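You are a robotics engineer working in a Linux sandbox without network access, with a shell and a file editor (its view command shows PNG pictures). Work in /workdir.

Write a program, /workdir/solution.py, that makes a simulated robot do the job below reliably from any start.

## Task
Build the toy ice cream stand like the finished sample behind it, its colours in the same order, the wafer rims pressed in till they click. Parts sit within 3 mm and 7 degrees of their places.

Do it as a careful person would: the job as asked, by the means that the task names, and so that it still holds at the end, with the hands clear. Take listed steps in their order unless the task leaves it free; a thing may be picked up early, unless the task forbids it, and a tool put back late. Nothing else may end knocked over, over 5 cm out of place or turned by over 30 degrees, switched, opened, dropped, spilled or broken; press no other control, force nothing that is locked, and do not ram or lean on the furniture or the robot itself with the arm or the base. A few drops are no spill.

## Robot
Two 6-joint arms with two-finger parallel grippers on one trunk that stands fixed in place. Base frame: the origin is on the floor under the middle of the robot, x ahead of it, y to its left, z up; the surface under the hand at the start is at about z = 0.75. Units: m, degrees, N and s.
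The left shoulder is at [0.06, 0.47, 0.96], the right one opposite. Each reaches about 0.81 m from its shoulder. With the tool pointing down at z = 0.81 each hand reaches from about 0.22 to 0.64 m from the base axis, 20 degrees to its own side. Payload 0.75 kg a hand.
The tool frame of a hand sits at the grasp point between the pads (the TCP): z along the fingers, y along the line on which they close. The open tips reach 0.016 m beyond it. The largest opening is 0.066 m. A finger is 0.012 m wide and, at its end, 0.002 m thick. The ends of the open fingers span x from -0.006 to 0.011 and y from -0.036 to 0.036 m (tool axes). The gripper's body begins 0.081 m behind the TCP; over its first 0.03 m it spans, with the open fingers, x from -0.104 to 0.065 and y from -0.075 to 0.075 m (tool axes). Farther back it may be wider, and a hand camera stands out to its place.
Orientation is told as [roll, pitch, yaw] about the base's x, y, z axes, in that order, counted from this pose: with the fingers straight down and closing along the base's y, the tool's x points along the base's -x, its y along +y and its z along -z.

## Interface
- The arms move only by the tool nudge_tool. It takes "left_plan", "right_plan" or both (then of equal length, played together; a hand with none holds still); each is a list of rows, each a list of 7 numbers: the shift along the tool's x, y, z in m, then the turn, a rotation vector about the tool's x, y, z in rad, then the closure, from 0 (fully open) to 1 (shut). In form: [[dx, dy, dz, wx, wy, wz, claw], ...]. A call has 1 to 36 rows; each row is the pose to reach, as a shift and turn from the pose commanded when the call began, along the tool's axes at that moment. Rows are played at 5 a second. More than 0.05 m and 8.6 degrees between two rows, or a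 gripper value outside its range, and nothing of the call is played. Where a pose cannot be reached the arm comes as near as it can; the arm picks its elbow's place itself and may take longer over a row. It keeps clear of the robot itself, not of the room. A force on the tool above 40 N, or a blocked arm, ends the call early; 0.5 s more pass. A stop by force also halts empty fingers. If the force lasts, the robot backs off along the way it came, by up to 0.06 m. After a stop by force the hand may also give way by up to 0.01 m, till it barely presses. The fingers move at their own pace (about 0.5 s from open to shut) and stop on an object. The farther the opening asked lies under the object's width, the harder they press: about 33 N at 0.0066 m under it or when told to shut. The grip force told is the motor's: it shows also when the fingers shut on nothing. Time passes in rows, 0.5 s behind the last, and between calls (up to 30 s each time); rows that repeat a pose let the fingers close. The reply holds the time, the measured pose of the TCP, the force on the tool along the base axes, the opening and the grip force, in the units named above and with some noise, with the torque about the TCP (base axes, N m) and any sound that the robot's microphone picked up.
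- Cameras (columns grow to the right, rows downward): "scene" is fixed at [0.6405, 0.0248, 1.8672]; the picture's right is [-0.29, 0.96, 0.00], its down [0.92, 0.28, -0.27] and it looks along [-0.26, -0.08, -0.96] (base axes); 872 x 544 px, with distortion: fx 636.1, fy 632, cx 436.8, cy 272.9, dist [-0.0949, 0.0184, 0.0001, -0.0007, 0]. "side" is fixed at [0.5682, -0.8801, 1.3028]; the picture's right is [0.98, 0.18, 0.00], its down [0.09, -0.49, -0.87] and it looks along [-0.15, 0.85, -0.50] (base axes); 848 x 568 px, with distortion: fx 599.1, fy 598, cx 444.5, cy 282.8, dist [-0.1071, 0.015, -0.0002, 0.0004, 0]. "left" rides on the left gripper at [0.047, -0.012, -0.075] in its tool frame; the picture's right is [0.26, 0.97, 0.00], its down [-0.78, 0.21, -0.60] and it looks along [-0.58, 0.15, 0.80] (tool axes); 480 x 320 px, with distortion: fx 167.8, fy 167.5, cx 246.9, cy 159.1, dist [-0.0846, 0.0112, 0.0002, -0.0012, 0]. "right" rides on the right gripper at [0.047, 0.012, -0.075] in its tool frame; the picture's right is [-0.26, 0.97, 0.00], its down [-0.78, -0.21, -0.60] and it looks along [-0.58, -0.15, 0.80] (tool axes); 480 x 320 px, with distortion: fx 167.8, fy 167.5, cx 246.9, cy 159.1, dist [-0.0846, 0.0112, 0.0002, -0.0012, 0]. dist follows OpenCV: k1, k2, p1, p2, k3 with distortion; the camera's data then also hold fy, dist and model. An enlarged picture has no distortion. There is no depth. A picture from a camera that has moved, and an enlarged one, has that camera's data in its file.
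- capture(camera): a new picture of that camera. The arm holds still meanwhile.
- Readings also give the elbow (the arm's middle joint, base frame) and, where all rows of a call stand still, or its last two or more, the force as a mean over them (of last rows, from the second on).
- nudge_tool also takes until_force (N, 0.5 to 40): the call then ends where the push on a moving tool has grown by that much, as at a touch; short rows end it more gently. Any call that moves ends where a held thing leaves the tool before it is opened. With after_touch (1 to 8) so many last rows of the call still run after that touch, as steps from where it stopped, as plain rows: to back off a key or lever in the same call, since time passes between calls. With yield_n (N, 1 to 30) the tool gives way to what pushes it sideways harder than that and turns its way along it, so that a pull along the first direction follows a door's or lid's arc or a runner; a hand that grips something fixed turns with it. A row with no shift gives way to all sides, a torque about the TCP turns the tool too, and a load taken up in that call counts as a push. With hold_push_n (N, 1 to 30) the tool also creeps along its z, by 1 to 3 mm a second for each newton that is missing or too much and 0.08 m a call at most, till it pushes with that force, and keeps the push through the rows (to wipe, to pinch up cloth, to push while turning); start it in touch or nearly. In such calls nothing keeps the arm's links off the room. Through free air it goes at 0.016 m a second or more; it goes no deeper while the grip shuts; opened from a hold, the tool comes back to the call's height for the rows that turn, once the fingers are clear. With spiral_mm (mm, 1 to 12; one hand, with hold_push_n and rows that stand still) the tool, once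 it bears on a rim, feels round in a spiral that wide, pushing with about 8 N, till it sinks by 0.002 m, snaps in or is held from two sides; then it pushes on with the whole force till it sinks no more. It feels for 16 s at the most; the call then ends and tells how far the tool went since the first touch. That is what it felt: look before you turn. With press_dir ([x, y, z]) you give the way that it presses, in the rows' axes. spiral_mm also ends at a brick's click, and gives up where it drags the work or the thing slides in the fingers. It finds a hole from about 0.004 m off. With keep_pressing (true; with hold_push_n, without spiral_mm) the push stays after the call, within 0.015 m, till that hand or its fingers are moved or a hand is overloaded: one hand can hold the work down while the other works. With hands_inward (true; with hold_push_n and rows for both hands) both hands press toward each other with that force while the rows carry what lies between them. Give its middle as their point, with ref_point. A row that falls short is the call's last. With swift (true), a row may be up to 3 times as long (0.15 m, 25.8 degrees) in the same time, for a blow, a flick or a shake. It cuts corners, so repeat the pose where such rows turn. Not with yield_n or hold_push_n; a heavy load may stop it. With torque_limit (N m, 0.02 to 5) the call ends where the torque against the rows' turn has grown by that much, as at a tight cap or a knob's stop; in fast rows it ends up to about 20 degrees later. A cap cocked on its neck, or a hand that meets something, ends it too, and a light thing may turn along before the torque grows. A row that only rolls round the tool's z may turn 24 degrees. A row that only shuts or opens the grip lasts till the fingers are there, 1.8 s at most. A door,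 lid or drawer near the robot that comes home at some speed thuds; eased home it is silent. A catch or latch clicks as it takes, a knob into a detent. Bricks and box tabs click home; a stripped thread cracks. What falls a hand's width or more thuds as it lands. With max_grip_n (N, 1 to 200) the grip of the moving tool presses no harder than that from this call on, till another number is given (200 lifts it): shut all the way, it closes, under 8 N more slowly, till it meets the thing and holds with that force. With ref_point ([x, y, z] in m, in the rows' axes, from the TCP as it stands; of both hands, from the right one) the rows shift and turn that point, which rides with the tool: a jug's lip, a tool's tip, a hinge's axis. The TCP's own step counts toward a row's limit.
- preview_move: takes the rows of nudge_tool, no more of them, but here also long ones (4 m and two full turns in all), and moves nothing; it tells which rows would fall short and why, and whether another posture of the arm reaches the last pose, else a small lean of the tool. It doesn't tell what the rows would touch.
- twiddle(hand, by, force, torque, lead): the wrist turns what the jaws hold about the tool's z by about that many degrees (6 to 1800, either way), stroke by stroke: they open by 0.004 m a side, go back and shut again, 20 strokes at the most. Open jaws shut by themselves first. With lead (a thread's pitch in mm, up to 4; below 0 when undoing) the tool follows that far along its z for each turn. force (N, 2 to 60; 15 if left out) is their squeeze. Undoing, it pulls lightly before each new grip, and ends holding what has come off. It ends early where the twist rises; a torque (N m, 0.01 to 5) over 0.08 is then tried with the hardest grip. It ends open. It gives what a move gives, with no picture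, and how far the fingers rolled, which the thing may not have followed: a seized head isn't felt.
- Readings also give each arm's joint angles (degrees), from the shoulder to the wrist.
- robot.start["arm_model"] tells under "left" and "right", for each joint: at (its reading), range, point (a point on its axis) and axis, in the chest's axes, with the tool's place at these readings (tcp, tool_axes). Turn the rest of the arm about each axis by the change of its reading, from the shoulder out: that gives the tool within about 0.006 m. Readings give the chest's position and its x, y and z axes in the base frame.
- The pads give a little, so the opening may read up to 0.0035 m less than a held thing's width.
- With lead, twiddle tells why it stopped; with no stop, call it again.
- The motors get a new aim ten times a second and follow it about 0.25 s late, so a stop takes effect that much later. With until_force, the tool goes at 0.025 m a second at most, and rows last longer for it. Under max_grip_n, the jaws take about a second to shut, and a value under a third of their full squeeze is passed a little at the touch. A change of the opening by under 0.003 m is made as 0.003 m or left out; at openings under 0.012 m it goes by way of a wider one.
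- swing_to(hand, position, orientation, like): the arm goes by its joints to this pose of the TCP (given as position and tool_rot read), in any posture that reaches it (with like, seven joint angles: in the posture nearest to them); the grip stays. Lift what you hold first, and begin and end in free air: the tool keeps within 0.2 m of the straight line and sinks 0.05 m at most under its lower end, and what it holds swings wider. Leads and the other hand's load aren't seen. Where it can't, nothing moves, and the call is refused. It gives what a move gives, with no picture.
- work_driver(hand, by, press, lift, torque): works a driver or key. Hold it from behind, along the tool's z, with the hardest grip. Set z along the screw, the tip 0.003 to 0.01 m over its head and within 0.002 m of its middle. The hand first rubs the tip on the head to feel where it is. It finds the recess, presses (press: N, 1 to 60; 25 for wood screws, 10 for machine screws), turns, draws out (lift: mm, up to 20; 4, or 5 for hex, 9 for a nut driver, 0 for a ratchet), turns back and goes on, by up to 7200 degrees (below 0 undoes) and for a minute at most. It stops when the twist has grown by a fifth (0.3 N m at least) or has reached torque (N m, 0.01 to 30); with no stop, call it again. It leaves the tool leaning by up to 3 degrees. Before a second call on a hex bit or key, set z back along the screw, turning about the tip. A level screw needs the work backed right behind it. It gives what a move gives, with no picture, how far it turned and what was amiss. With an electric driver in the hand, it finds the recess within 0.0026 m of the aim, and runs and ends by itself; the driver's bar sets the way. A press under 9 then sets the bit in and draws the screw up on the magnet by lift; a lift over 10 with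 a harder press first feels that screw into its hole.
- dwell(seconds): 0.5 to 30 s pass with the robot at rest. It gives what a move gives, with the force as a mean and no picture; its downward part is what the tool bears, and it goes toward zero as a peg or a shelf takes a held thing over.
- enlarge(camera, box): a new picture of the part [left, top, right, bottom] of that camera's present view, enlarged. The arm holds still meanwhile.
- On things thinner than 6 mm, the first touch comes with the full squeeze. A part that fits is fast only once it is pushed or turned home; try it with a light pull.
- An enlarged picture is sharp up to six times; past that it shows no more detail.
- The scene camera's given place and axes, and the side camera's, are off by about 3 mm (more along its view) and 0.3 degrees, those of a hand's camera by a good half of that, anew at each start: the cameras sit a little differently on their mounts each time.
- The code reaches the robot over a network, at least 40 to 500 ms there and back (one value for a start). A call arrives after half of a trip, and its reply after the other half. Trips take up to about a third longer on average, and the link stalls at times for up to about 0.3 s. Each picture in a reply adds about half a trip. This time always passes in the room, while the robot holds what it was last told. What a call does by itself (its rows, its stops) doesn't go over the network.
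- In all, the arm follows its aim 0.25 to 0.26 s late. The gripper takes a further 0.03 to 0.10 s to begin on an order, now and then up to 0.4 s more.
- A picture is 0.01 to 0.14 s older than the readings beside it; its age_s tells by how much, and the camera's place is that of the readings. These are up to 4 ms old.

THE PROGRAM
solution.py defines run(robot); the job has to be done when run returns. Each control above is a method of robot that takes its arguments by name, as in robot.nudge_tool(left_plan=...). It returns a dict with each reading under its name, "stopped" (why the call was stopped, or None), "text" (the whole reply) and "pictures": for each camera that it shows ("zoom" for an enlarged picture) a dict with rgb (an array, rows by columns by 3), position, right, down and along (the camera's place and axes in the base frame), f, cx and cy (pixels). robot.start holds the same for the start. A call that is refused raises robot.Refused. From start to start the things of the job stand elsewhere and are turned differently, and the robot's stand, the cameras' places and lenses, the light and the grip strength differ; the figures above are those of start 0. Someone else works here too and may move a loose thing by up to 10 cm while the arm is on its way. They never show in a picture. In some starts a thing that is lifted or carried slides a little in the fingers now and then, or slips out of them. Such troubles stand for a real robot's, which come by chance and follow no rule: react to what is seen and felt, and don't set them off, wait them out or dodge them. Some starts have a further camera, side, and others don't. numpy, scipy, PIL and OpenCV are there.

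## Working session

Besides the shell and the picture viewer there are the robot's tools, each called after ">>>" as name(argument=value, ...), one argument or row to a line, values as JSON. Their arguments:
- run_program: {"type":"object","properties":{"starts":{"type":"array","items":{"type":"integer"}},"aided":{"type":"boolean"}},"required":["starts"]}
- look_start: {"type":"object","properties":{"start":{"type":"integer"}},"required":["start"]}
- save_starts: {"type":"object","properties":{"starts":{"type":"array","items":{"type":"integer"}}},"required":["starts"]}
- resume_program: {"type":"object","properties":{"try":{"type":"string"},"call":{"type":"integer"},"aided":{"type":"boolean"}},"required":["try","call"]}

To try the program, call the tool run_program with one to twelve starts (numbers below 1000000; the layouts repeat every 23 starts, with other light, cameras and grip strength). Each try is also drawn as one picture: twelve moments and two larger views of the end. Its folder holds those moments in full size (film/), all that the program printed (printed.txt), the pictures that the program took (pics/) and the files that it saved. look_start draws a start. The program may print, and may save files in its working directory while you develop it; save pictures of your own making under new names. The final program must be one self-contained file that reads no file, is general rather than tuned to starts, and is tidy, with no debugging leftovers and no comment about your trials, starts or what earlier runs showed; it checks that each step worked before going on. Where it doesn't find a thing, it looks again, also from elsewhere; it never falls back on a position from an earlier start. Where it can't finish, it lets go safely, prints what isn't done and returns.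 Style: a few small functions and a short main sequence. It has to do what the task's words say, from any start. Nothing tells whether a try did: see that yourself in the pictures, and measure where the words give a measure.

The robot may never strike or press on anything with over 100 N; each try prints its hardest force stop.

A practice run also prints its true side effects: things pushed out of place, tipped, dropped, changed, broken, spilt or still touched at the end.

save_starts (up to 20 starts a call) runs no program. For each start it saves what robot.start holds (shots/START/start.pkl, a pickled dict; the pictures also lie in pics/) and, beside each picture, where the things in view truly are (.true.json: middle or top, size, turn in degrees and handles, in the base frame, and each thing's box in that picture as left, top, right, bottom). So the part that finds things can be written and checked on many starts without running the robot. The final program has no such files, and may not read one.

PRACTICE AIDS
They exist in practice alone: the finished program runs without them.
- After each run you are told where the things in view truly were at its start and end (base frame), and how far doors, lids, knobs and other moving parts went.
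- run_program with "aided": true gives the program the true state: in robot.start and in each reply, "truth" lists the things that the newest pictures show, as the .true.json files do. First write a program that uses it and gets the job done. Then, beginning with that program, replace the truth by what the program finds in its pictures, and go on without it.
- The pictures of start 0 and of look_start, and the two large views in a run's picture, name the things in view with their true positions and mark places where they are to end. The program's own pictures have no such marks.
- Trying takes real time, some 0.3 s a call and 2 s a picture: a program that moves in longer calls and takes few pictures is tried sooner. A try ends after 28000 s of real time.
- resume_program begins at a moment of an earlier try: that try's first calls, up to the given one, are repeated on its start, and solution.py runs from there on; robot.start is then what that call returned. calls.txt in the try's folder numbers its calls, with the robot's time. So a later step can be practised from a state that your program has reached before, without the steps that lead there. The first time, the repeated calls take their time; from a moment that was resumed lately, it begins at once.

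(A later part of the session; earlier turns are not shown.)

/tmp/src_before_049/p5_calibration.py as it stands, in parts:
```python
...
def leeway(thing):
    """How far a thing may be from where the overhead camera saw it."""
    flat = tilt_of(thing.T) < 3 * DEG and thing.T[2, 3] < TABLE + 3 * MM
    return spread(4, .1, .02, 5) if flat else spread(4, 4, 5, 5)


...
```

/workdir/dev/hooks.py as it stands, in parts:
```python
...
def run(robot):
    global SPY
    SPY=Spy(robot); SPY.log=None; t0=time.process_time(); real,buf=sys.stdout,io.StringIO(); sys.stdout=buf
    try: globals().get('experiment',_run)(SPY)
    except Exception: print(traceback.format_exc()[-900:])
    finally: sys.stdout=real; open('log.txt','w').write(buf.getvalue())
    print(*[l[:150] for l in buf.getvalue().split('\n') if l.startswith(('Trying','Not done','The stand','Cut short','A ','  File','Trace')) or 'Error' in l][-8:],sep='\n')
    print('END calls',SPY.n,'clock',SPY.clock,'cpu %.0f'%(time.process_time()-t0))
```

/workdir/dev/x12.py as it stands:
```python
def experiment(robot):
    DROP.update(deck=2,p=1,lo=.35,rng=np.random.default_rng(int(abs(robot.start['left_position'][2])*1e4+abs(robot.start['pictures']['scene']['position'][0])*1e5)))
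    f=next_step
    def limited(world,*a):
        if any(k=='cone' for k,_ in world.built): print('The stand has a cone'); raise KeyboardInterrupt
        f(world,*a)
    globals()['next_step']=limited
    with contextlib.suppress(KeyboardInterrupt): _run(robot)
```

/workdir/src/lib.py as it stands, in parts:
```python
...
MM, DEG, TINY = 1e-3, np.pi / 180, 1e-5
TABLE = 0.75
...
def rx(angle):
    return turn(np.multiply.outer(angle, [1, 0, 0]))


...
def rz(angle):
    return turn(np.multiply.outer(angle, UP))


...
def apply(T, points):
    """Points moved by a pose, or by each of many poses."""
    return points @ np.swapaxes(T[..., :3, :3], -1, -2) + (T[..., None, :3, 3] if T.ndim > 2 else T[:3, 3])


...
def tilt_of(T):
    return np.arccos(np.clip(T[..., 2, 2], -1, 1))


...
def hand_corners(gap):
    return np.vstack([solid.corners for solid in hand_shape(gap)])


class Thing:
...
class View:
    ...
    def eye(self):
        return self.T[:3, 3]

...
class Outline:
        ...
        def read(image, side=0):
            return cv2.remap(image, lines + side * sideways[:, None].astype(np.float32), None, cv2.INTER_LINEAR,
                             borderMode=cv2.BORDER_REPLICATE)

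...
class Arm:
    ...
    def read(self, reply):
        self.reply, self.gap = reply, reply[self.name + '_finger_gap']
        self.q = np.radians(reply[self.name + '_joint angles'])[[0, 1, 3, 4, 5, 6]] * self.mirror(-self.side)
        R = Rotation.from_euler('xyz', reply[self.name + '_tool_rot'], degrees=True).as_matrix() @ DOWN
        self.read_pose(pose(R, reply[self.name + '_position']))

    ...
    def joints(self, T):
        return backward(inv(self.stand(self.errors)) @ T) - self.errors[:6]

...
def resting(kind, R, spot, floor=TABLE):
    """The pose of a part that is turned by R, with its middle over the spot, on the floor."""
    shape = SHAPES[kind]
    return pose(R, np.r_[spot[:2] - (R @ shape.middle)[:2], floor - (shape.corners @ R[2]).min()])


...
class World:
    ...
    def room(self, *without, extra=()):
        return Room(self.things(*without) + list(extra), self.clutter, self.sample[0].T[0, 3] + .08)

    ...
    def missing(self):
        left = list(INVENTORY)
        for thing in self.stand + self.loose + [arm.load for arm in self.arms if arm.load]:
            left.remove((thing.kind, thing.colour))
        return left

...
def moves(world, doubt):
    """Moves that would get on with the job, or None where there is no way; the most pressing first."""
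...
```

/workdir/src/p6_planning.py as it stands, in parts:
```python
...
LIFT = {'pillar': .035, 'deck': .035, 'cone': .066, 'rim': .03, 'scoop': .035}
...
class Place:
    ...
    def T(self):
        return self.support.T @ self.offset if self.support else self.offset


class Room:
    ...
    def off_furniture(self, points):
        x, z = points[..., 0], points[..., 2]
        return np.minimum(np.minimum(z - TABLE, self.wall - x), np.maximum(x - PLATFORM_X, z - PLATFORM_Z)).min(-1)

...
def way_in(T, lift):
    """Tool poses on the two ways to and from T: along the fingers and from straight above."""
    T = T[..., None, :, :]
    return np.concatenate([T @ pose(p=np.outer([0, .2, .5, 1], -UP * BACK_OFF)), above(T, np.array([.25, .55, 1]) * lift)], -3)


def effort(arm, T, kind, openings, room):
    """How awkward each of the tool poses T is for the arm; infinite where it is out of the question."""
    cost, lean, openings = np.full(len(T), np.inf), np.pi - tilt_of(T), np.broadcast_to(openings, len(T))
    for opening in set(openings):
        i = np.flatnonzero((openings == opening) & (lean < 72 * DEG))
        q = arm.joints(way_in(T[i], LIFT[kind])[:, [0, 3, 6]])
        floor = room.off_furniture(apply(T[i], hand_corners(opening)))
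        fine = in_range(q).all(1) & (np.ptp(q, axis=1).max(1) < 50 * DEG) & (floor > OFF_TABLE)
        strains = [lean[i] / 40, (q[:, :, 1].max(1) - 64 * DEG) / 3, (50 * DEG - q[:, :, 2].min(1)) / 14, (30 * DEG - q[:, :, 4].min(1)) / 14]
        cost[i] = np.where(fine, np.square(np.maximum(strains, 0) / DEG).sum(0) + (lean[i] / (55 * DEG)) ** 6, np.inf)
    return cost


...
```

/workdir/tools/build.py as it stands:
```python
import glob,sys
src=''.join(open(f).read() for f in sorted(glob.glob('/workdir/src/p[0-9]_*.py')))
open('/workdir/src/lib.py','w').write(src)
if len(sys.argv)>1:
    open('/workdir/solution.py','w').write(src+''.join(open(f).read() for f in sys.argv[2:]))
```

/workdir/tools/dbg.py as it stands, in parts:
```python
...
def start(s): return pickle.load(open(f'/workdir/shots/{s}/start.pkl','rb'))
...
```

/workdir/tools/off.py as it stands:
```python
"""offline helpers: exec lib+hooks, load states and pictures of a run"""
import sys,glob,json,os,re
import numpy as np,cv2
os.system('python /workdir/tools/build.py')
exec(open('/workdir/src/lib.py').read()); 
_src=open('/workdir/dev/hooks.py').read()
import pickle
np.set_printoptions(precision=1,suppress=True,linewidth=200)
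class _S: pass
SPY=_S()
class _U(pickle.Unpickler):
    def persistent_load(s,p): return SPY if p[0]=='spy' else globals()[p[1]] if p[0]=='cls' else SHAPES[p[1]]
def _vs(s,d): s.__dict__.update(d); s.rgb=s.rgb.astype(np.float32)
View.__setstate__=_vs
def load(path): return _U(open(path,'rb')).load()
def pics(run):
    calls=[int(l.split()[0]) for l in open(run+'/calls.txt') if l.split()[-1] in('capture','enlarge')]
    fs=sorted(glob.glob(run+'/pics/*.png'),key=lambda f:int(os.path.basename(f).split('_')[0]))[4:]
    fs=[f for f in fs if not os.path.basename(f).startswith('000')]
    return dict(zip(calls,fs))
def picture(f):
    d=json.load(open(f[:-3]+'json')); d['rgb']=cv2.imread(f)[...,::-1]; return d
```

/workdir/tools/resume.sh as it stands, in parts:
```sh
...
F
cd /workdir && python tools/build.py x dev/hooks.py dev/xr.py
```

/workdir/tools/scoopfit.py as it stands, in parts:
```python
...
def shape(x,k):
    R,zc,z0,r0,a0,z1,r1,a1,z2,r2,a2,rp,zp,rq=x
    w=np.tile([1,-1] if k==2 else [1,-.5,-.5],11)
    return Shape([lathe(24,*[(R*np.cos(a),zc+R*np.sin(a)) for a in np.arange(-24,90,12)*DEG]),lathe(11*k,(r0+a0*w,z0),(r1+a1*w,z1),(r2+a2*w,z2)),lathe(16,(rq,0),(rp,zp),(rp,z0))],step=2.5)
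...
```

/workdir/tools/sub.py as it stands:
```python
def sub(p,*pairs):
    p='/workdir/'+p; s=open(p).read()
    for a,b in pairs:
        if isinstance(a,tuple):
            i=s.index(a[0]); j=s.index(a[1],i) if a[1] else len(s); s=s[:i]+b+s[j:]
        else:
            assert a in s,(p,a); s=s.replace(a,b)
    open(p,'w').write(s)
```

```bash
cd /workdir; cat runs/061_start109/printed.txt | tail -5; ls runs/061_start109 | tail -30 | tr '\n' ' '; tail -3 runs/061_start109/calls.txt; dmesg 2>/dev/null | tail -3; free -m; echo; grep -n "PICK\|PUT\|Trying\|DROP\|SHOVE\|survey new: \[(\|in_hand\|held thing\|tip" runs/061_start108/log.txt | sed -n 12,80p | cut -c1-170
```

```text
d0165_hand_cone.jpg d0171_refit_cone.jpg d0173_survey.jpg d0177_refit_deck.jpg d0179_refit_deck.jpg d0228_survey.jpg d0233_refit_deck.jpg d0235_refit_deck.jpg d0241_hand_deck.jpg d0290_survey.jpg film film.png pick0067.pkl pick0115.pkl pick0147.pkl pick0173.pkl pick0228.pkl pics printed.txt put0079.pkl put0127.pkl put0160.pkl put0241.pkl solution.py survey0066.pkl survey0113.pkl survey0145.pkl survey0171.pkl survey0186.pkl survey0248.pkl 288 553.0 s nudge_tool
289 553.1 s enlarge
290 557.2 s enlarge
               total        used        free      shared  buff/cache   available
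Mem:            3984         359        3382          13         471        3625
Swap:              0           0           0

62:   #159 in_hand gap 22.9/23.8 [-0.5  0.3 -0.1][-0.  -0.4 -0.3] share 1.00  ERR[-0.3  0.2  0.5] -0.4 0.2
63:#159 PUT base [481.1 -32.4 753.8]
64:   #164 in_hand gap 22.9/23.8 [0.1 0.  0.1][ 0.1 -0.   0.3] share 0.97  ERR[0.1 1.2 0.2] 0.1 0.2
75:   #173 in_hand gap 22.9/23.8 [0.2 0.  0. ][-0.   0.6  0.3] share 0.98  ERR[-0.1  0.6 -0.7] 0.1 -0.6
79:   #179 in_hand gap 22.9/23.8 [-0.2 -0.  -0.1][-0.1 -0.6 -0.4] share 0.97  ERR[-0.7  1.2  0.5] 0.8 -0.2
91:   #189 in_hand gap 22.9/23.8 [0.3 0.  0. ][-0.   0.7  0.2] share 1.00  ERR[-0.4  0.7  0.1] -0.1 -0.7
100:#197 t=329 cpu=75 PICK deck teal [297.7 -70.6 755.1] tilt 0 left usual [ 0  5  0  0  2 10] w 55.8 tool 10 q [ -62.8   58.    51.7   -9.7   63.5 -140.3]
103:Trying again: the deck is not where it was
105:   #247 survey new: [('deck', [228.0, -119.0, 755.0], 0)] missing []
107:#247 SHOVE right [[200.5 -76.6 760. ]] [[ 234.4 -110.5  760. ]] q [ 56.2  30.4 109.   35.5  46.  133.5]
109:      #249 tip [203.  -75.8 791.6] tool 23 F [-3.8 -4.   0.6]
110:      #250 tip [201.9 -76.  759.1] tool 23 F [1.2 0.5 2. ]
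111:      #251 tip [ 235.9 -111.2  759.1] tool 23 F [ 2.6  4.5 -2.9]
112:      #252 tip [ 235.6 -111.4  788. ] tool 23 F [ 0.  -0.2 -3.2]
113:Trying again: a part had to be pushed to where it can be gripped
115:   #296 survey new: [('deck', [259.0, -147.0, 755.0], 0)] missing []
117:#296 t=561 cpu=99 PICK deck teal [ 259.1 -147.1  755. ] tilt 0 left usual [ 0.   5.   0.   0.  -2.5 30. ] w 55.8 tool 30 q [ -64.4   60.9   50.6  -29.3   49.3 -123.6]
125:   #313 in_hand gap 55.1/55.8 [-0.1  0.5 -0.2][0.3 0.6 0.1] share 1.00  ERR[-0.5  0.3  0.1] -0.3 -0.6
126:#313 PUT base [460.6  72.6 817.8]
127:#315 DROP deck [461.9  71.7 867.9]
129:Trying again: test drop of the deck
133:   #371 survey new: [('deck', [547.0, 85.0, 763.0], 169), ('scoop', [361.0, -300.0, 776.0], 0), ('scoop', [660.0, -172.0, 776.0], 0), ('scoop', [585.0, -144.0, 776.0]
135:#371 t=684 cpu=136 PICK deck teal [546.5  85.4 762.5] tilt 169 left usual [ -68.     5.     0.     0.    -2.5 -150. ] w 55.8 tool 33 q [-20.5  59.2  54.4 -39.3  68.7 
141:   #385 in_hand gap 55.1/55.8 [0.8 0.6 0.6][ 0.4 -0.1  0. ] share 1.00  ERR[-0.2 -0.6  0. ] -0.2 -
142:#385 PUT None [ 239.6 -128.6  870.1]
152:   #443 survey new: [('deck', [285.0, -52.0, 755.0], 0)] missing []
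154:#443 t=860 cpu=142 PICK deck teal [285.  -51.8 755. ] tilt 0 left usual [ 0  5  0  0  2 10] w 55.8 tool 10 q [ -62.1   54.9   58.   -12.6   63.1 -117.8]
160:   #457 in_hand gap 55.1/55.8 [-0.2  0.5  0.1][0.1 0.3 0.2] share 0.99  ERR[-0.7  0.6  0.3] -0.3 0.3
161:#457 PUT base [460.6  72.6 817.8]
162:#459 DROP deck [466.5  69.5 891.2]
164:Trying again: test drop of the deck
166:   #506 survey new: [('deck', [398.0, 39.0, 764.0], 160)] missing []
168:#506 t=980 cpu=152 PICK deck teal [397.8  39.3 764.3] tilt 160 left usual [  0.    5.    0.    0.   -2.5 180. ] w 55.8 tool 20 q [-58.1  48.7  69.6  19.4  57.6  10.7]
174:   #522 in_hand gap 55.1/55.8 [0.5 0.6 0.3][ 0.4 -0.6 -0.1] share 1.00  ERR[ 0.1 -0.7 -0.4] -0.3 -
175:#522 PUT None [610.  458.7 760. ]
176:      #524 {} stopped in row 14 (left hand): the held thing left the tool; the commanded pose is now the measured one stopped in row 14 (left hand): the held thing le
177:Trying again: the left arm was stopped: stopped in row 14 (left hand): the held thing left the tool; the commanded pose is now the measured one
179:   #569 survey new: [('deck', [462.0, 120.0, 771.0], 0)] missing []
181:#569 t=1108 cpu=158 PICK deck teal [462.4 120.4 770.9] tilt 0 left usual [34.   5.   0.   0.   0.5  0. ] w 55.8 tool 0 q [-36.9  54.7  54.3  -3.1  72.3 -54.7]
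187:   #583 in_hand gap 55.5/55.8 [ 0.1  0.6 -0.8][ 1.3 -0.3 -0.1] share 1.00  ERR[ 0.5  0.3 -0. ] 0.1 0.2
188:#583 PUT base [460.6  72.6 817.8]
190:   #588 in_hand gap 55.5/55.8 [-0.   0.   0.2][-0.2 -0.1 -0. ] share 1.00  ERR[-0.1  0.8 -0.3] 0.8 0.0
192:   #590 in_hand gap 55.5/55.8 [-0. -0. -0.][0.1 0.  0.1] share 1.00  ERR[-0.1  0.5  0. ] 0.4 -0.3
194:   #592 in_hand gap 55.5/55.8 [ 0.1 -0.  -0. ][-0.2 -0.1 -0. ] share 1.00  ERR[-0.3 -0.1 -0.1] -0.0 -0.0
199:   #596 in_hand gap 55.5/55.8 [-0.1 -0.  -0. ][ 0.1 -0.2 -0. ] share 0.96  ERR[-0.4  0.3  0.1] -0.9 -0.4
208:#604 t=1154 cpu=165 PICK cone brown [347.2 215.7 762.1] tilt 72 left usual [  0  69  30   0  10 -70] w 54.0 tool 2 q [-41.3  32.7  99.3  -3.   51.    6.2]
214:   #619 in_hand gap 53.3/54.0 [-1.6  0.8  2.7][-0.5  0.7 -0.5] share 1.00  ERR[ 0.7  0.4 -0.6] 1.1 -
215:#619 PUT base [471.8   6.1 775.8]
216:      #621 {} stopped in row 2 (left hand): the held thing left the tool; the commanded pose is now the measured one stopped in row 2 (left hand): the held thing left
217:Trying again: the left arm was stopped: stopped in row 2 (left hand): the held thing left the tool; the commanded pose is now the measured one
228:   #681 survey new: [('cone', [279.0, 104.0, 762.0], 72), ('cone', [375.0, 166.0, 762.0], 71), ('rim', [297.0, 228.0, 759.0], 0)] missing []
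230:#681 t=1298 cpu=197 PICK cone brown [374.6 165.9 761.9] tilt 71 left usual [  0  69  30   0  10 -50] w 54.0 tool 21 q [-53.9  46.4  75.5  13.6  74.6  43.8]
236:   #699 in_hand gap 51.8/54.0 [-0.4  0.4  1. ][-0.7  0.8  0.9] share 1.00  ERR[ 0.7 -1.1 -0.8] 0.5 -
237:#699 PUT base [460.4  73.1 775.8]
239:   #705 in_hand gap 51.4/54.0 [-0.   0.1  0.3][0.5 0.  0.1] share 0.92  ERR[-0.2 -1.7 -0.1] -0.7 2.2
244:   #708 in_hand gap 51.4/54.0 [ 0.4 -0.5 -0.8][ 0.1 -0.1 -0.7] share 0.81  ERR[-0.2 -0.4  0.4] -0.1 1.9
```

```bash
cd /workdir && grep -n -B6 -A3 "cannot get there" runs/061_start107/log.txt | cut -c1-260
```

```text
101-   #278 survey new: [('deck', [592.0, 60.0, 755.0], 180)] missing []
102-      TRUE base [0.507, 0.062, 0.758] -90.0 pi(-108,1,44;0,0) pi(108,0,44;0,0)
103-#278 t=532 cpu=103 PICK deck teal [592.1  59.7 755. ] tilt 180 left IMPROV [-104.     5.     6.9    0.    -2.3 -162.5] w 57.6 tool 17 q [ -23.3   65.6   37.5  -19.5   71.9 -102. ]
104-      settle [0.3 6.3 0.5][-0.4  0.1  0.6] [-2.5  0.2 -2.2][-0.1  0.3 -0.1] [ 0.8 -0.9 -2.8][ 0.  -0.1  0.1] [-1.8 -0.2 -4.4][ 0.2  0.6 -0.1]
105-   #286 refit deck [ 0.3  0.2 -2.4][ 0.4  7.2 -0. ] share 1.00   ERR[-0.1  0.3 -2.3] -7.2 - !!
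106-      HELD [-5.5 10.5 26.2][-0.  -6.5 -0.1] q [ -21.7   60.1   39.1  -19.2   76.7 -101.9] want [ -21.7   76.8   11.1  -21.2   93.2 -107.1] F [11.8 -4.8 -2.3]
107:Trying again: the left hand cannot get there
108-      above deck False 0.00
109-      propped scoop 17 edges 0.68 ERR[ 0.5  0.6 -0.2] 0.0 - cpu 1.2
110-      propped scoop 17 edges 0.66 ERR[ 0.  -0.2 -0.2] 0.0 - cpu 0.0
--
115-   #339 survey new: [('deck', [592.0, 60.0, 755.0], 180), ('scoop', [383.0, -160.0, 776.0], 0), ('scoop', [282.0, -175.0, 776.0], 0), ('scoop', [643.0, -289.0, 776.0], 0), ('cone', [497.0, 294.0, 764.0], 68), ('cone', [507.0, 541.0, 759.0], 69), ('cone', [
116-      TRUE base [0.507, 0.062, 0.758] -90.0 pi(-108,1,44;0,0) pi(108,0,44;0,0)
117-#339 t=672 cpu=159 PICK deck teal [592.2  59.6 755. ] tilt 180 left IMPROV [-104.     5.     7.     0.    -2.4 -162.5] w 57.6 tool 18 q [ -23.3   65.6   37.4  -19.6   71.9 -101.9]
118-   #344 refit deck [-0.2  0.2 -3.1][ 1.2  2.6 -0.1] share 1.00   ERR[-0.3  0.3 -3. ] -2.9 - !!
119-   #346 refit deck [ 0.1 -0.1  0.5][-0.2  0.9  0. ] share 1.00   ERR[-0.3  0.1 -2.5] -3.7 - !!
120-      HELD [ 7.9 -0.6 29.5][-1.1 -2.2  0.6] q [ -22.8   69.9   23.1  -19.5   82.5 -105.3] want [ -23.1   73.1   22.4  -19.4   82.7 -105. ] F [ 2.2 -1.   0.8]
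121:Trying again: the left hand cannot get there
122-   #351 survey new: [] missing []
123-      TRUE base [0.507, 0.062, 0.758] -90.0 pi(-108,1,44;0,0) pi(108,0,44;0,0)
124-#351 t=747 cpu=176 PICK deck teal [591.7  59.8 752.4] tilt 176 left IMPROV [-103.6    5.    -7.5    0.    -2.5 -161.3] w 57.7 tool 18 q [ -23.4   63.9   41.   -19.5   68.9 -116.4]
```

```bash
cd /workdir && cat > tools/t_mem.py <<'E'
exec(open('tools/off.py').read())
import glob,time,resource,tracemalloc
world=load('runs/061_start109/survey0248.pkl')[0]
print([ (t.kind,t.middle*1000) for t in world.loose if t.kind=='deck'], world.missing())
for R in (np.eye(3),rx(np.pi)):
    deck=Thing('deck',resting('deck',rz(-91*DEG)@R,np.array([.589,-.025]))); world.loose=[t for t in world.loose if t.kind!='deck']+[deck]
    tracemalloc.start(); t=time.time()
    m=next(filter(None,moves(world,0)),None)
    print(m and (m[0].kind,m[2].figures),time.time()-t,tracemalloc.get_traced_memory()[1]/1e6,resource.getrusage(0).ru_maxrss/1e3); tracemalloc.stop()
E
export OMP_NUM_THREADS=1 OPENBLAS_NUM_THREADS=1; python tools/t_mem.py
```

```text
[] [('deck', 'teal')]
('deck', (92, 5, 0, 0, -2.5, 30)) 17.40141463279724 276.234077 417.888
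('deck', (-92, 5, 0, 0, -2.5, -150)) 19.792133331298828 616.611558 736.708
```

```bash
cd /workdir && python - <<'E'
import sys; sys.path.insert(0,'tools')
from sub import sub
sub('src/p6_planning.py',("""    for opening in set(openings):
        i = np.flatnonzero((openings == opening) & (lean < 72 * DEG))
        q = arm.joints(way_in(T[i], LIFT[kind])[:, [0, 3, 6]])
        floor = room.off_furniture(apply(T[i], hand_corners(opening)))
""","""    groups = [np.flatnonzero((openings == opening) & (lean < 72 * DEG)) for opening in set(openings)]
    for i in (group[first:first + 2000] for group in groups for first in range(0, len(group), 2000)):
        q = arm.joints(way_in(T[i], LIFT[kind])[:, [0, 3, 6]])
        floor = room.off_furniture(apply(T[i], hand_corners(openings[i[0]])))
"""))
sub('src/p5_calibration.py',("""    flat = tilt_of(thing.T) < 3 * DEG and thing.T[2, 3] < TABLE + 3 * MM
""","""    flat = abs(thing.T[2, 2]) > np.cos(3 * DEG) and apply(thing.T, thing.shape.corners)[:, 2].min() < TABLE + 3 * MM
"""))
E
export OMP_NUM_THREADS=1 OPENBLAS_NUM_THREADS=1; python tools/t_mem.py; cat tools/t_begin.py | head -40
```

```text
[] [('deck', 'teal')]
('deck', (92, 5, 0, 0, -2.5, 30)) 17.061820030212402 135.436013 240.784
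('deck', (-92, 5, 0, 0, -2.5, -150)) 18.62371802330017 152.86414 272.236
exec(open('/workdir/tools/off.py').read())
import time
K={'stand base':'base','cone deck':'deck','stand pillar':'pillar','wafer cone':'cone','wafer rim':'rim','ice cream scoop':'scoop','wooden cone stand':'rack','peg board':'board'}
class Fake:
        s.d=pickle.load(open(path,'rb')); s.start=s.d['start']; s.start['pictures'].setdefault('scene',s.d['scene']); s.h={h:[x for x in s.d['hand'] if x[0]==h] for h in SIDES}; s.i={h:0 for h in SIDES}
    def capture(s,camera):
        if camera=='scene': return {'pictures':{'scene':s.d['scene']}}
        x=s.h[camera][s.i[camera]%8]; s.i[camera]+=1; [a for a in s.world.arms if a.name==camera][0].q=x[1]
        return {'pictures':{camera:x[3]}}
    def enlarge(s,camera,box):
        p=s.d['scene']; v=View(p); W,H=v.size
        c=cv2.undistortPoints(((np.reshape(box,(2,1,2))-v.centre)/v.focal).astype(float),np.eye(3),v.dist)[:,0]
        f=min(W/abs(c[1,0]-c[0,0]),H/abs(c[1,1]-c[0,1])); m=c.mean(0); cx,cy=W/2-m[0]*f,H/2-m[1]*f
        X,Y=np.meshgrid((np.arange(W)-cx)/f,(np.arange(H)-cy)/f); P=apply(v.T,np.stack([X,Y,np.ones_like(X)],-1))
        out=cv2.remap(p['rgb'],v.project(P).astype(np.float32),None,cv2.INTER_CUBIC)
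        for t in s.d['tiles']:
            u=np.stack([X*t['f']+t['cx'],Y*t['f']+t['cy']],-1).astype(np.float32); ok=((u>1)&(u<np.array(t['rgb'].shape[1::-1])-2)).all(-1)
            if ok.any(): out[ok]=cv2.remap(t['rgb'],u,None,cv2.INTER_CUBIC)[ok]
        return {'pictures':{'zoom':dict(rgb=out,position=p['position'],right=p['right'],down=p['down'],along=p['along'],f=f,cx=cx,cy=cy)}}
def _f(s,path): s.q=path[-1]
Arm.follow=_f; Arm.grip=lambda s,g:None
def one(path):
    t0=time.time(); r=Fake(path); w=r.world=World(r); w.begin(); truth=r.d['truth']
    mine=w.loose+[w.base]*bool(w.base); pairs=[]
    for t in mine:
        c=[x for x in truth if K.get(x['name'])==t.kind]
        if c: pairs.append((t,min(c,key=lambda x:norm(t.middle-x['centre']))))
    good=[(t,x) for t,x in pairs if t.kind!='cone' and norm(t.middle-x['centre'])<.012]
    k=np.polyfit([x['centre'][0]+1j*x['centre'][1] for t,x in good],[t.middle[0]+1j*t.middle[1] for t,x in good],1); out=[]; es=[]
    for t,x in pairs:
        z=np.polyval(k,x['centre'][0]+1j*x['centre'][1]); e=(t.middle-[z.real,z.imag,x['centre'][2]])*1000; dt=tilt_of(t.T)/DEG-x.get('tilt',0); es.append(norm(e))
        if norm(e)>2 or abs(dt)>4: out.append(f'{t.kind}{e}t{x.get("tilt",0)}{dt:+.0f}')
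    w.camera.robot=None; w.view.memory={}
    for a in w.arms: a.robot=None
    pickle.dump(([(t.kind,t.T,t.colour) for t in w.sample],(w.base.kind,w.base.T),[(t.kind,t.T,t.colour) for t in w.loose],[a.errors for a in w.arms],w.flavours,w.clutter),open('/workdir/v/begin%d.pkl'%(int(re.findall(r'start(\d+)',path)[0])%23),'wb'))
    return path.split('/')[-2]+' %.0fs scale %.2f%% med %.1f '%(time.time()-t0,(abs(k[0])-1)*100,np.median(es))+' '.join(f[:2] for f in w.flavours.values())+f' missing {w.missing()} '+' '.join(out)
if __name__=='__main__':
    from multiprocessing import Pool
    cv2.setNumThreads(1)
```

```bash
cd /workdir && python - <<'E'
import sys; sys.path.insert(0,'tools')
from sub import sub
sub('dev/hooks.py',("'cpu %.0f'%(time.process_time()-t0))","'cpu %.0f'%(time.process_time()-t0),'MB',__import__('resource').getrusage(0).ru_maxrss//1000)"))
E
python tools/build.py x dev/hooks.py dev/x12.py
```

```text
(no output)
```

>>> run_program(
  starts=[109,110,111,112,113],
  aided=true,
)

```text
start 109: the program ran to its end; ended at 1025 s after 541 calls; force stops 0; side effects: none; picture: runs/062_start109/film.png
truly, at the start (base frame, m): stand base middle [0.51, -0.022, 0.758], turned -92.0 degrees; cone deck middle [0.383, -0.024, 0.755], turned -92.0 degrees; stand pillar middle [0.306, 0.067, 0.79], turned -24.0 degrees; stand pillar middle [0.37, -0.261, 0.79], turned -77.0 degrees; wafer cone middle [0.433, 0.061, 0.762], turned -161.0 degrees; ice cream scoop middle [0.667, -0.45, 0.776], turned 30.0 degrees; wafer cone middle [0.34, 0.267, 0.762], turned 168.0 degrees; ice cream scoop middle [0.636, -0.252, 0.776], turned -166.0 degrees; wafer cone middle [0.334, -0.078, 0.768], turned -137.0 degrees; ice cream scoop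 middle [0.619, -0.356, 0.776], turned -145.0 degrees; wafer rim middle [0.446, 0.345, 0.758], turned -94.0 degrees; wafer rim middle [0.441, 0.258, 0.758], turned -100.0 degrees; wafer rim middle [0.337, 0.171, 0.758], turned -90.0 degrees; wooden cone stand middle [0.537, 0.25, 0.783], turned -90.0 degrees; peg board middle [0.537, -0.35, 0.759], turned -90.0 degrees
truly, at the end (base frame, m): stand base middle [0.51, -0.021, 0.758], turned -92.0 degrees; cone deck middle [0.509, -0.021, 0.823], turned 88.0 degrees; stand pillar middle [0.513, 0.087, 0.794], turned 148.0 degrees; stand pillar middle [0.507, -0.129, 0.794], turned 148.0 degrees; wafer cone middle [0.334, -0.001, 0.762], turned 29.0 degrees; ice cream scoop middle [0.667, -0.45, 0.776], turned 30.0 degrees; wafer cone middle [0.509, -0.021, 0.811], turned 148.0 degrees; ice cream scoop middle [0.636, -0.252, 0.776], turned -166.0 degrees; wafer cone middle [0.413, -0.347, 0.762], turned -29.0 degrees; ice cream scoop middle [0.619, -0.356, 0.776], turned -145.0 degrees; wafer rim middle [0.446, 0.345, 0.758], turned -94.0 degrees; wafer rim middle [0.441, 0.258, 0.758], turned -100.0 degrees; wafer rim middle [0.337, 0.171, 0.758], turned -90.0 degrees; crocodile tail middle [0.324, -0.7, 0.77], turned -94.0 degrees; crocodile back middle [0.427, -0.69, 0.768], turned -88.0 degrees; end cap middle [0.458, 0.685, 0.76], turned -90.0 degrees
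Trying again: test drop of the deck
Trying again: test drop of the deck
The stand has a cone
END calls 541 clock 1023.4 cpu 104 MB 814

start 110: the program ran to its end; ended at 888 s after 477 calls; force stops 0; side effects: none; picture: runs/062_start110/film.png
truly, at the start (base frame, m): stand base middle [0.507, 0.05, 0.758], turned -90.0 degrees; cone deck middle [0.321, 0.117, 0.755], turned 101.0 degrees; stand pillar middle [0.47, -0.297, 0.79], turned -108.0 degrees; stand pillar middle [0.356, -0.076, 0.79], turned -128.0 degrees; wafer cone middle [0.51, 0.242, 0.762], turned 36.0 degrees; ice cream scoop middle [0.544, -0.142, 0.781], turned 30.0 degrees; wafer cone middle [0.651, 0.338, 0.762], turned 125.0 degrees; ice cream scoop middle [0.642, 0.011, 0.776], turned 110.0 degrees; wafer cone middle [0.353, 0.536, 0.762], turned -174.0 degrees; ice cream scoop middle [0.433, -0.211, 0.776], turned 68.0 degrees; wafer rim middle [0.349, 0.451, 0.758], turned -113.0 degrees; wafer rim middle [0.407, 0.365, 0.758], turned -86.0 degrees; wafer rim middle [0.457, 0.264, 0.758], turned -72.0 degrees; peg board middle [0.56, -0.215, 0.759], turned -77.0 degrees; wooden cone stand middle [0.564, 0.365, 0.783], turned -82.0 degrees
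truly, at the end (base frame, m): stand base middle [0.506, 0.049, 0.758], turned -90.0 degrees; cone deck middle [0.506, 0.048, 0.823], turned -90.0 degrees; stand pillar middle [0.506, -0.059, 0.794], turned 150.0 degrees; stand pillar middle [0.507, 0.157, 0.794], turned -150.0 degrees; wafer cone middle [0.506, 0.048, 0.811], turned 30.0 degrees; ice cream scoop middle [0.544, -0.142, 0.781], turned 30.0 degrees; wafer cone middle [0.333, 0.05, 0.762], turned 0.0 degrees; ice cream scoop middle [0.452, 0.449, 0.776], turned 72.0 degrees; wafer cone middle [0.353, 0.536, 0.762], turned -174.0 degrees; ice cream scoop middle [0.433, -0.211, 0.776], turned 68.0 degrees; wafer rim middle [0.349, 0.451, 0.758], turned -113.0 degrees; wafer rim middle [0.407, 0.365, 0.758], turned -86.0 degrees; wafer rim middle [0.457, 0.264, 0.758], turned -72.0 degrees; crocodile tail middle [0.324, -0.6, 0.77], turned -94.0 degrees; crocodile back middle [0.427, -0.59, 0.768], turned -88.0 degrees; wheel axle middle [0.307, -0.79, 0.772], turned -86.0 degrees
Trying again: test drop of the deck
Trying again: test drop of the deck
The stand has a cone
END calls 477 clock 887.3 cpu 124 MB 795

start 111: the program ran to its end; ended at 718 s after 369 calls; force stops 0; side effects: none; picture: runs/062_start111/film.png
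truly, at the start (base frame, m): stand base middle [0.533, -0.011, 0.758], turned -93.0 degrees; cone deck middle [0.373, -0.014, 0.755], turned -78.0 degrees; stand pillar middle [0.43, -0.249, 0.79], turned -102.0 degrees; stand pillar middle [0.335, -0.187, 0.79], turned -90.0 degrees; wafer cone middle [0.637, 0.33, 0.762], turned -29.0 degrees; ice cream scoop middle [0.418, -0.366, 0.776], turned 59.0 degrees; wafer cone middle [0.366, 0.204, 0.762], turned 114.0 degrees; ice cream scoop middle [0.417, -0.452, 0.776], turned -129.0 degrees; wafer cone middle [0.598, -0.107, 0.762], turned -17.0 degrees; ice cream scoop middle [0.613, -0.198, 0.776], turned 177.0 degrees; wafer rim middle [0.385, 0.348, 0.758], turned 6.0 degrees; wafer rim middle [0.376, 0.254, 0.758], turned -76.0 degrees; wafer rim middle [0.391, 0.169, 0.758], turned -61.0 degrees; wooden cone stand middle [0.577, 0.253, 0.783], turned -63.0 degrees; peg board middle [0.537, -0.35, 0.759], turned -90.0 degrees; approved sample middle [0.752, -0.05, 0.846], turned -90.0 degrees
truly, at the end (base frame, m): stand base middle [0.531, -0.01, 0.758], turned -92.0 degrees; cone deck middle [0.53, -0.01, 0.823], turned -92.0 degrees; stand pillar middle [0.527, -0.118, 0.794], turned -32.0 degrees; stand pillar middle [0.534, 0.098, 0.794], turned 29.0 degrees; wafer cone middle [0.637, 0.33, 0.762], turned -29.0 degrees; ice cream scoop middle [0.418, -0.366, 0.776], turned 59.0 degrees; wafer cone middle [0.532, 0.058, 0.811], turned -152.0 degrees; ice cream scoop middle [0.417, -0.452, 0.776], turned -129.0 degrees; wafer cone middle [0.333, -0.398, 0.762], turned 171.0 degrees; ice cream scoop middle [0.613, -0.198, 0.776], turned 177.0 degrees; wafer rim middle [0.385, 0.348, 0.758], turned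 6.0 degrees; wafer rim middle [0.376, 0.254, 0.758], turned -76.0 degrees; wafer rim middle [0.391, 0.169, 0.758], turned -62.0 degrees; crocodile tail middle [0.324, -0.7, 0.77], turned -94.0 degrees; crocodile back middle [0.427, -0.69, 0.768], turned -88.0 degrees; end cap middle [0.458, 0.685, 0.76], turned -90.0 degrees
Trying again: test drop of the deck
Trying again: test drop of the deck
The stand has a cone
END calls 369 clock 715.8 cpu 79 MB 807

start 112: the program ran to its end; ended at 794 s after 393 calls; force stops 0; side effects: none; picture: runs/062_start112/film.png
truly, at the start (base frame, m): stand base middle [0.588, 0.083, 0.758], turned -113.0 degrees; cone deck middle [0.396, 0.037, 0.755], turned -91.0 degrees; stand pillar middle [0.253, -0.049, 0.79], turned 67.0 degrees; stand pillar middle [0.444, -0.175, 0.79], turned 113.0 degrees; wafer cone middle [0.521, 0.133, 0.762], turned 73.0 degrees; ice cream scoop middle [0.701, -0.226, 0.776], turned 9.0 degrees; wafer cone middle [0.35, 0.121, 0.768], turned 115.0 degrees; ice cream scoop middle [0.416, -0.249, 0.776], turned 81.0 degrees; wafer cone middle [0.418, 0.373, 0.771], turned 1.0 degrees; ice cream scoop middle [0.711, -0.323, 0.776], turned 119.0 degrees; wafer rim middle [0.421, 0.425, 0.758], turned -65.0 degrees; wafer rim middle [0.298, 0.255, 0.758], turned -63.0 degrees; wafer rim middle [0.391, 0.273, 0.758], turned -83.0 degrees; peg board middle [0.537, -0.25, 0.759], turned -90.0 degrees
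truly, at the end (base frame, m): stand base middle [0.584, 0.081, 0.758], turned -113.0 degrees; cone deck middle [0.637, 0.057, 0.767], turned -107.0 degrees; stand pillar middle [0.626, 0.18, 0.794], turned 127.0 degrees; stand pillar middle [0.543, -0.019, 0.794], turned -173.0 degrees; wafer cone middle [0.521, 0.133, 0.762], turned 73.0 degrees; ice cream scoop middle [0.701, -0.226, 0.776], turned 9.0 degrees; wafer cone middle [0.326, 0.448, 0.762], turned -50.0 degrees; ice cream scoop middle [0.416, -0.249, 0.776], turned 81.0 degrees; wafer cone middle [0.418, 0.373, 0.771], turned 1.0 degrees; ice cream scoop middle [0.711, -0.323, 0.776], turned 119.0 degrees; wafer rim middle [0.421, 0.425, 0.758], turned -65.0 degrees; wafer rim middle [0.298, 0.255, 0.758], turned -63.0 degrees; wafer rim middle [0.391, 0.273, 0.758], turned -83.0 degrees; crocodile tail middle [0.324, -0.6, 0.77], turned -94.0 degrees; crocodile back middle [0.427, -0.59, 0.768], turned -88.0 degrees; wheel axle middle [0.307, -0.79, 0.772], turned -86.0 degrees
Trying again: no part that is needed is found within reach
Trying again: no part that is needed is found within reach
Trying again: no part that is needed is found within reach
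Trying again: no part that is needed is found within reach
Trying again: no part that is needed is found within reach
Trying again: no part that is needed is found within reach
Trying again: no part that is needed is found within reach
Not done: deck 2, cone 1, cone 2, cone 3, rim 1, rim 2, rim 3, scoop 1, scoop 2, scoop 3, click of rim 1, click of rim 2, click of rim 3
END calls 393 clock 762.8 cpu 187 MB 812

start 113: the program ran to its end; ended at 840 s after 400 calls; force stops 0; side effects: none; picture: runs/062_start113/film.png
truly, at the start (base frame, m): stand base middle [0.484, -0.061, 0.758], turned -89.0 degrees; cone deck middle [0.371, -0.027, 0.755], turned -90.0 degrees; stand pillar middle [0.249, -0.11, 0.79], turned -13.0 degrees; stand pillar middle [0.341, -0.314, 0.79], turned -53.0 degrees; wafer cone middle [0.556, 0.414, 0.762], turned 168.0 degrees; ice cream scoop middle [0.435, -0.464, 0.776], turned -41.0 degrees; wafer cone middle [0.257, -0.025, 0.762], turned 58.0 degrees; ice cream scoop middle [0.39, -0.226, 0.776], turned -93.0 degrees; wafer cone middle [0.398, -0.043, 0.772], turned 110.0 degrees; ice cream scoop middle [0.617, -0.088, 0.776], turned 92.0 degrees; wafer rim middle [0.436, 0.362, 0.758], turned -176.0 degrees; wafer rim middle [0.379, 0.205, 0.758], turned -90.0 degrees; wafer rim middle [0.296, 0.052, 0.758], turned -50.0 degrees; peg board middle [0.537, -0.35, 0.759], turned -90.0 degrees; wooden cone stand middle [0.537, 0.25, 0.783], turned -90.0 degrees
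truly, at the end (base frame, m): stand base middle [0.483, -0.062, 0.758], turned -87.0 degrees; cone deck middle [0.483, -0.062, 0.823], turned -87.0 degrees; stand pillar middle [0.488, -0.17, 0.794], turned -27.0 degrees; stand pillar middle [0.478, 0.046, 0.794], turned -148.0 degrees; wafer cone middle [0.556, 0.414, 0.762], turned 168.0 degrees; ice cream scoop middle [0.435, -0.464, 0.776], turned -41.0 degrees; wafer cone middle [0.486, -0.13, 0.811], turned -87.0 degrees; ice cream scoop middle [0.39, -0.226, 0.776], turned -93.0 degrees; wafer cone middle [0.329, -0.447, 0.762], turned -20.0 degrees; ice cream scoop middle [0.617, -0.088, 0.776], turned 92.0 degrees; wafer rim middle [0.436, 0.362, 0.758], turned -176.0 degrees; wafer rim middle [0.379, 0.205, 0.758], turned -90.0 degrees; wafer rim middle [0.296, 0.052, 0.758], turned -50.0 degrees; crocodile tail middle [0.324, -0.7, 0.77], turned -94.0 degrees; crocodile back middle [0.427, -0.69, 0.768], turned -88.0 degrees; end cap middle [0.458, 0.685, 0.76], turned -90.0 degrees
Trying again: test drop of the deck
Trying again: test drop of the deck
Trying again: the deck has been moved
The stand has a cone
END calls 400 clock 838.1 cpu 102 MB 820
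```

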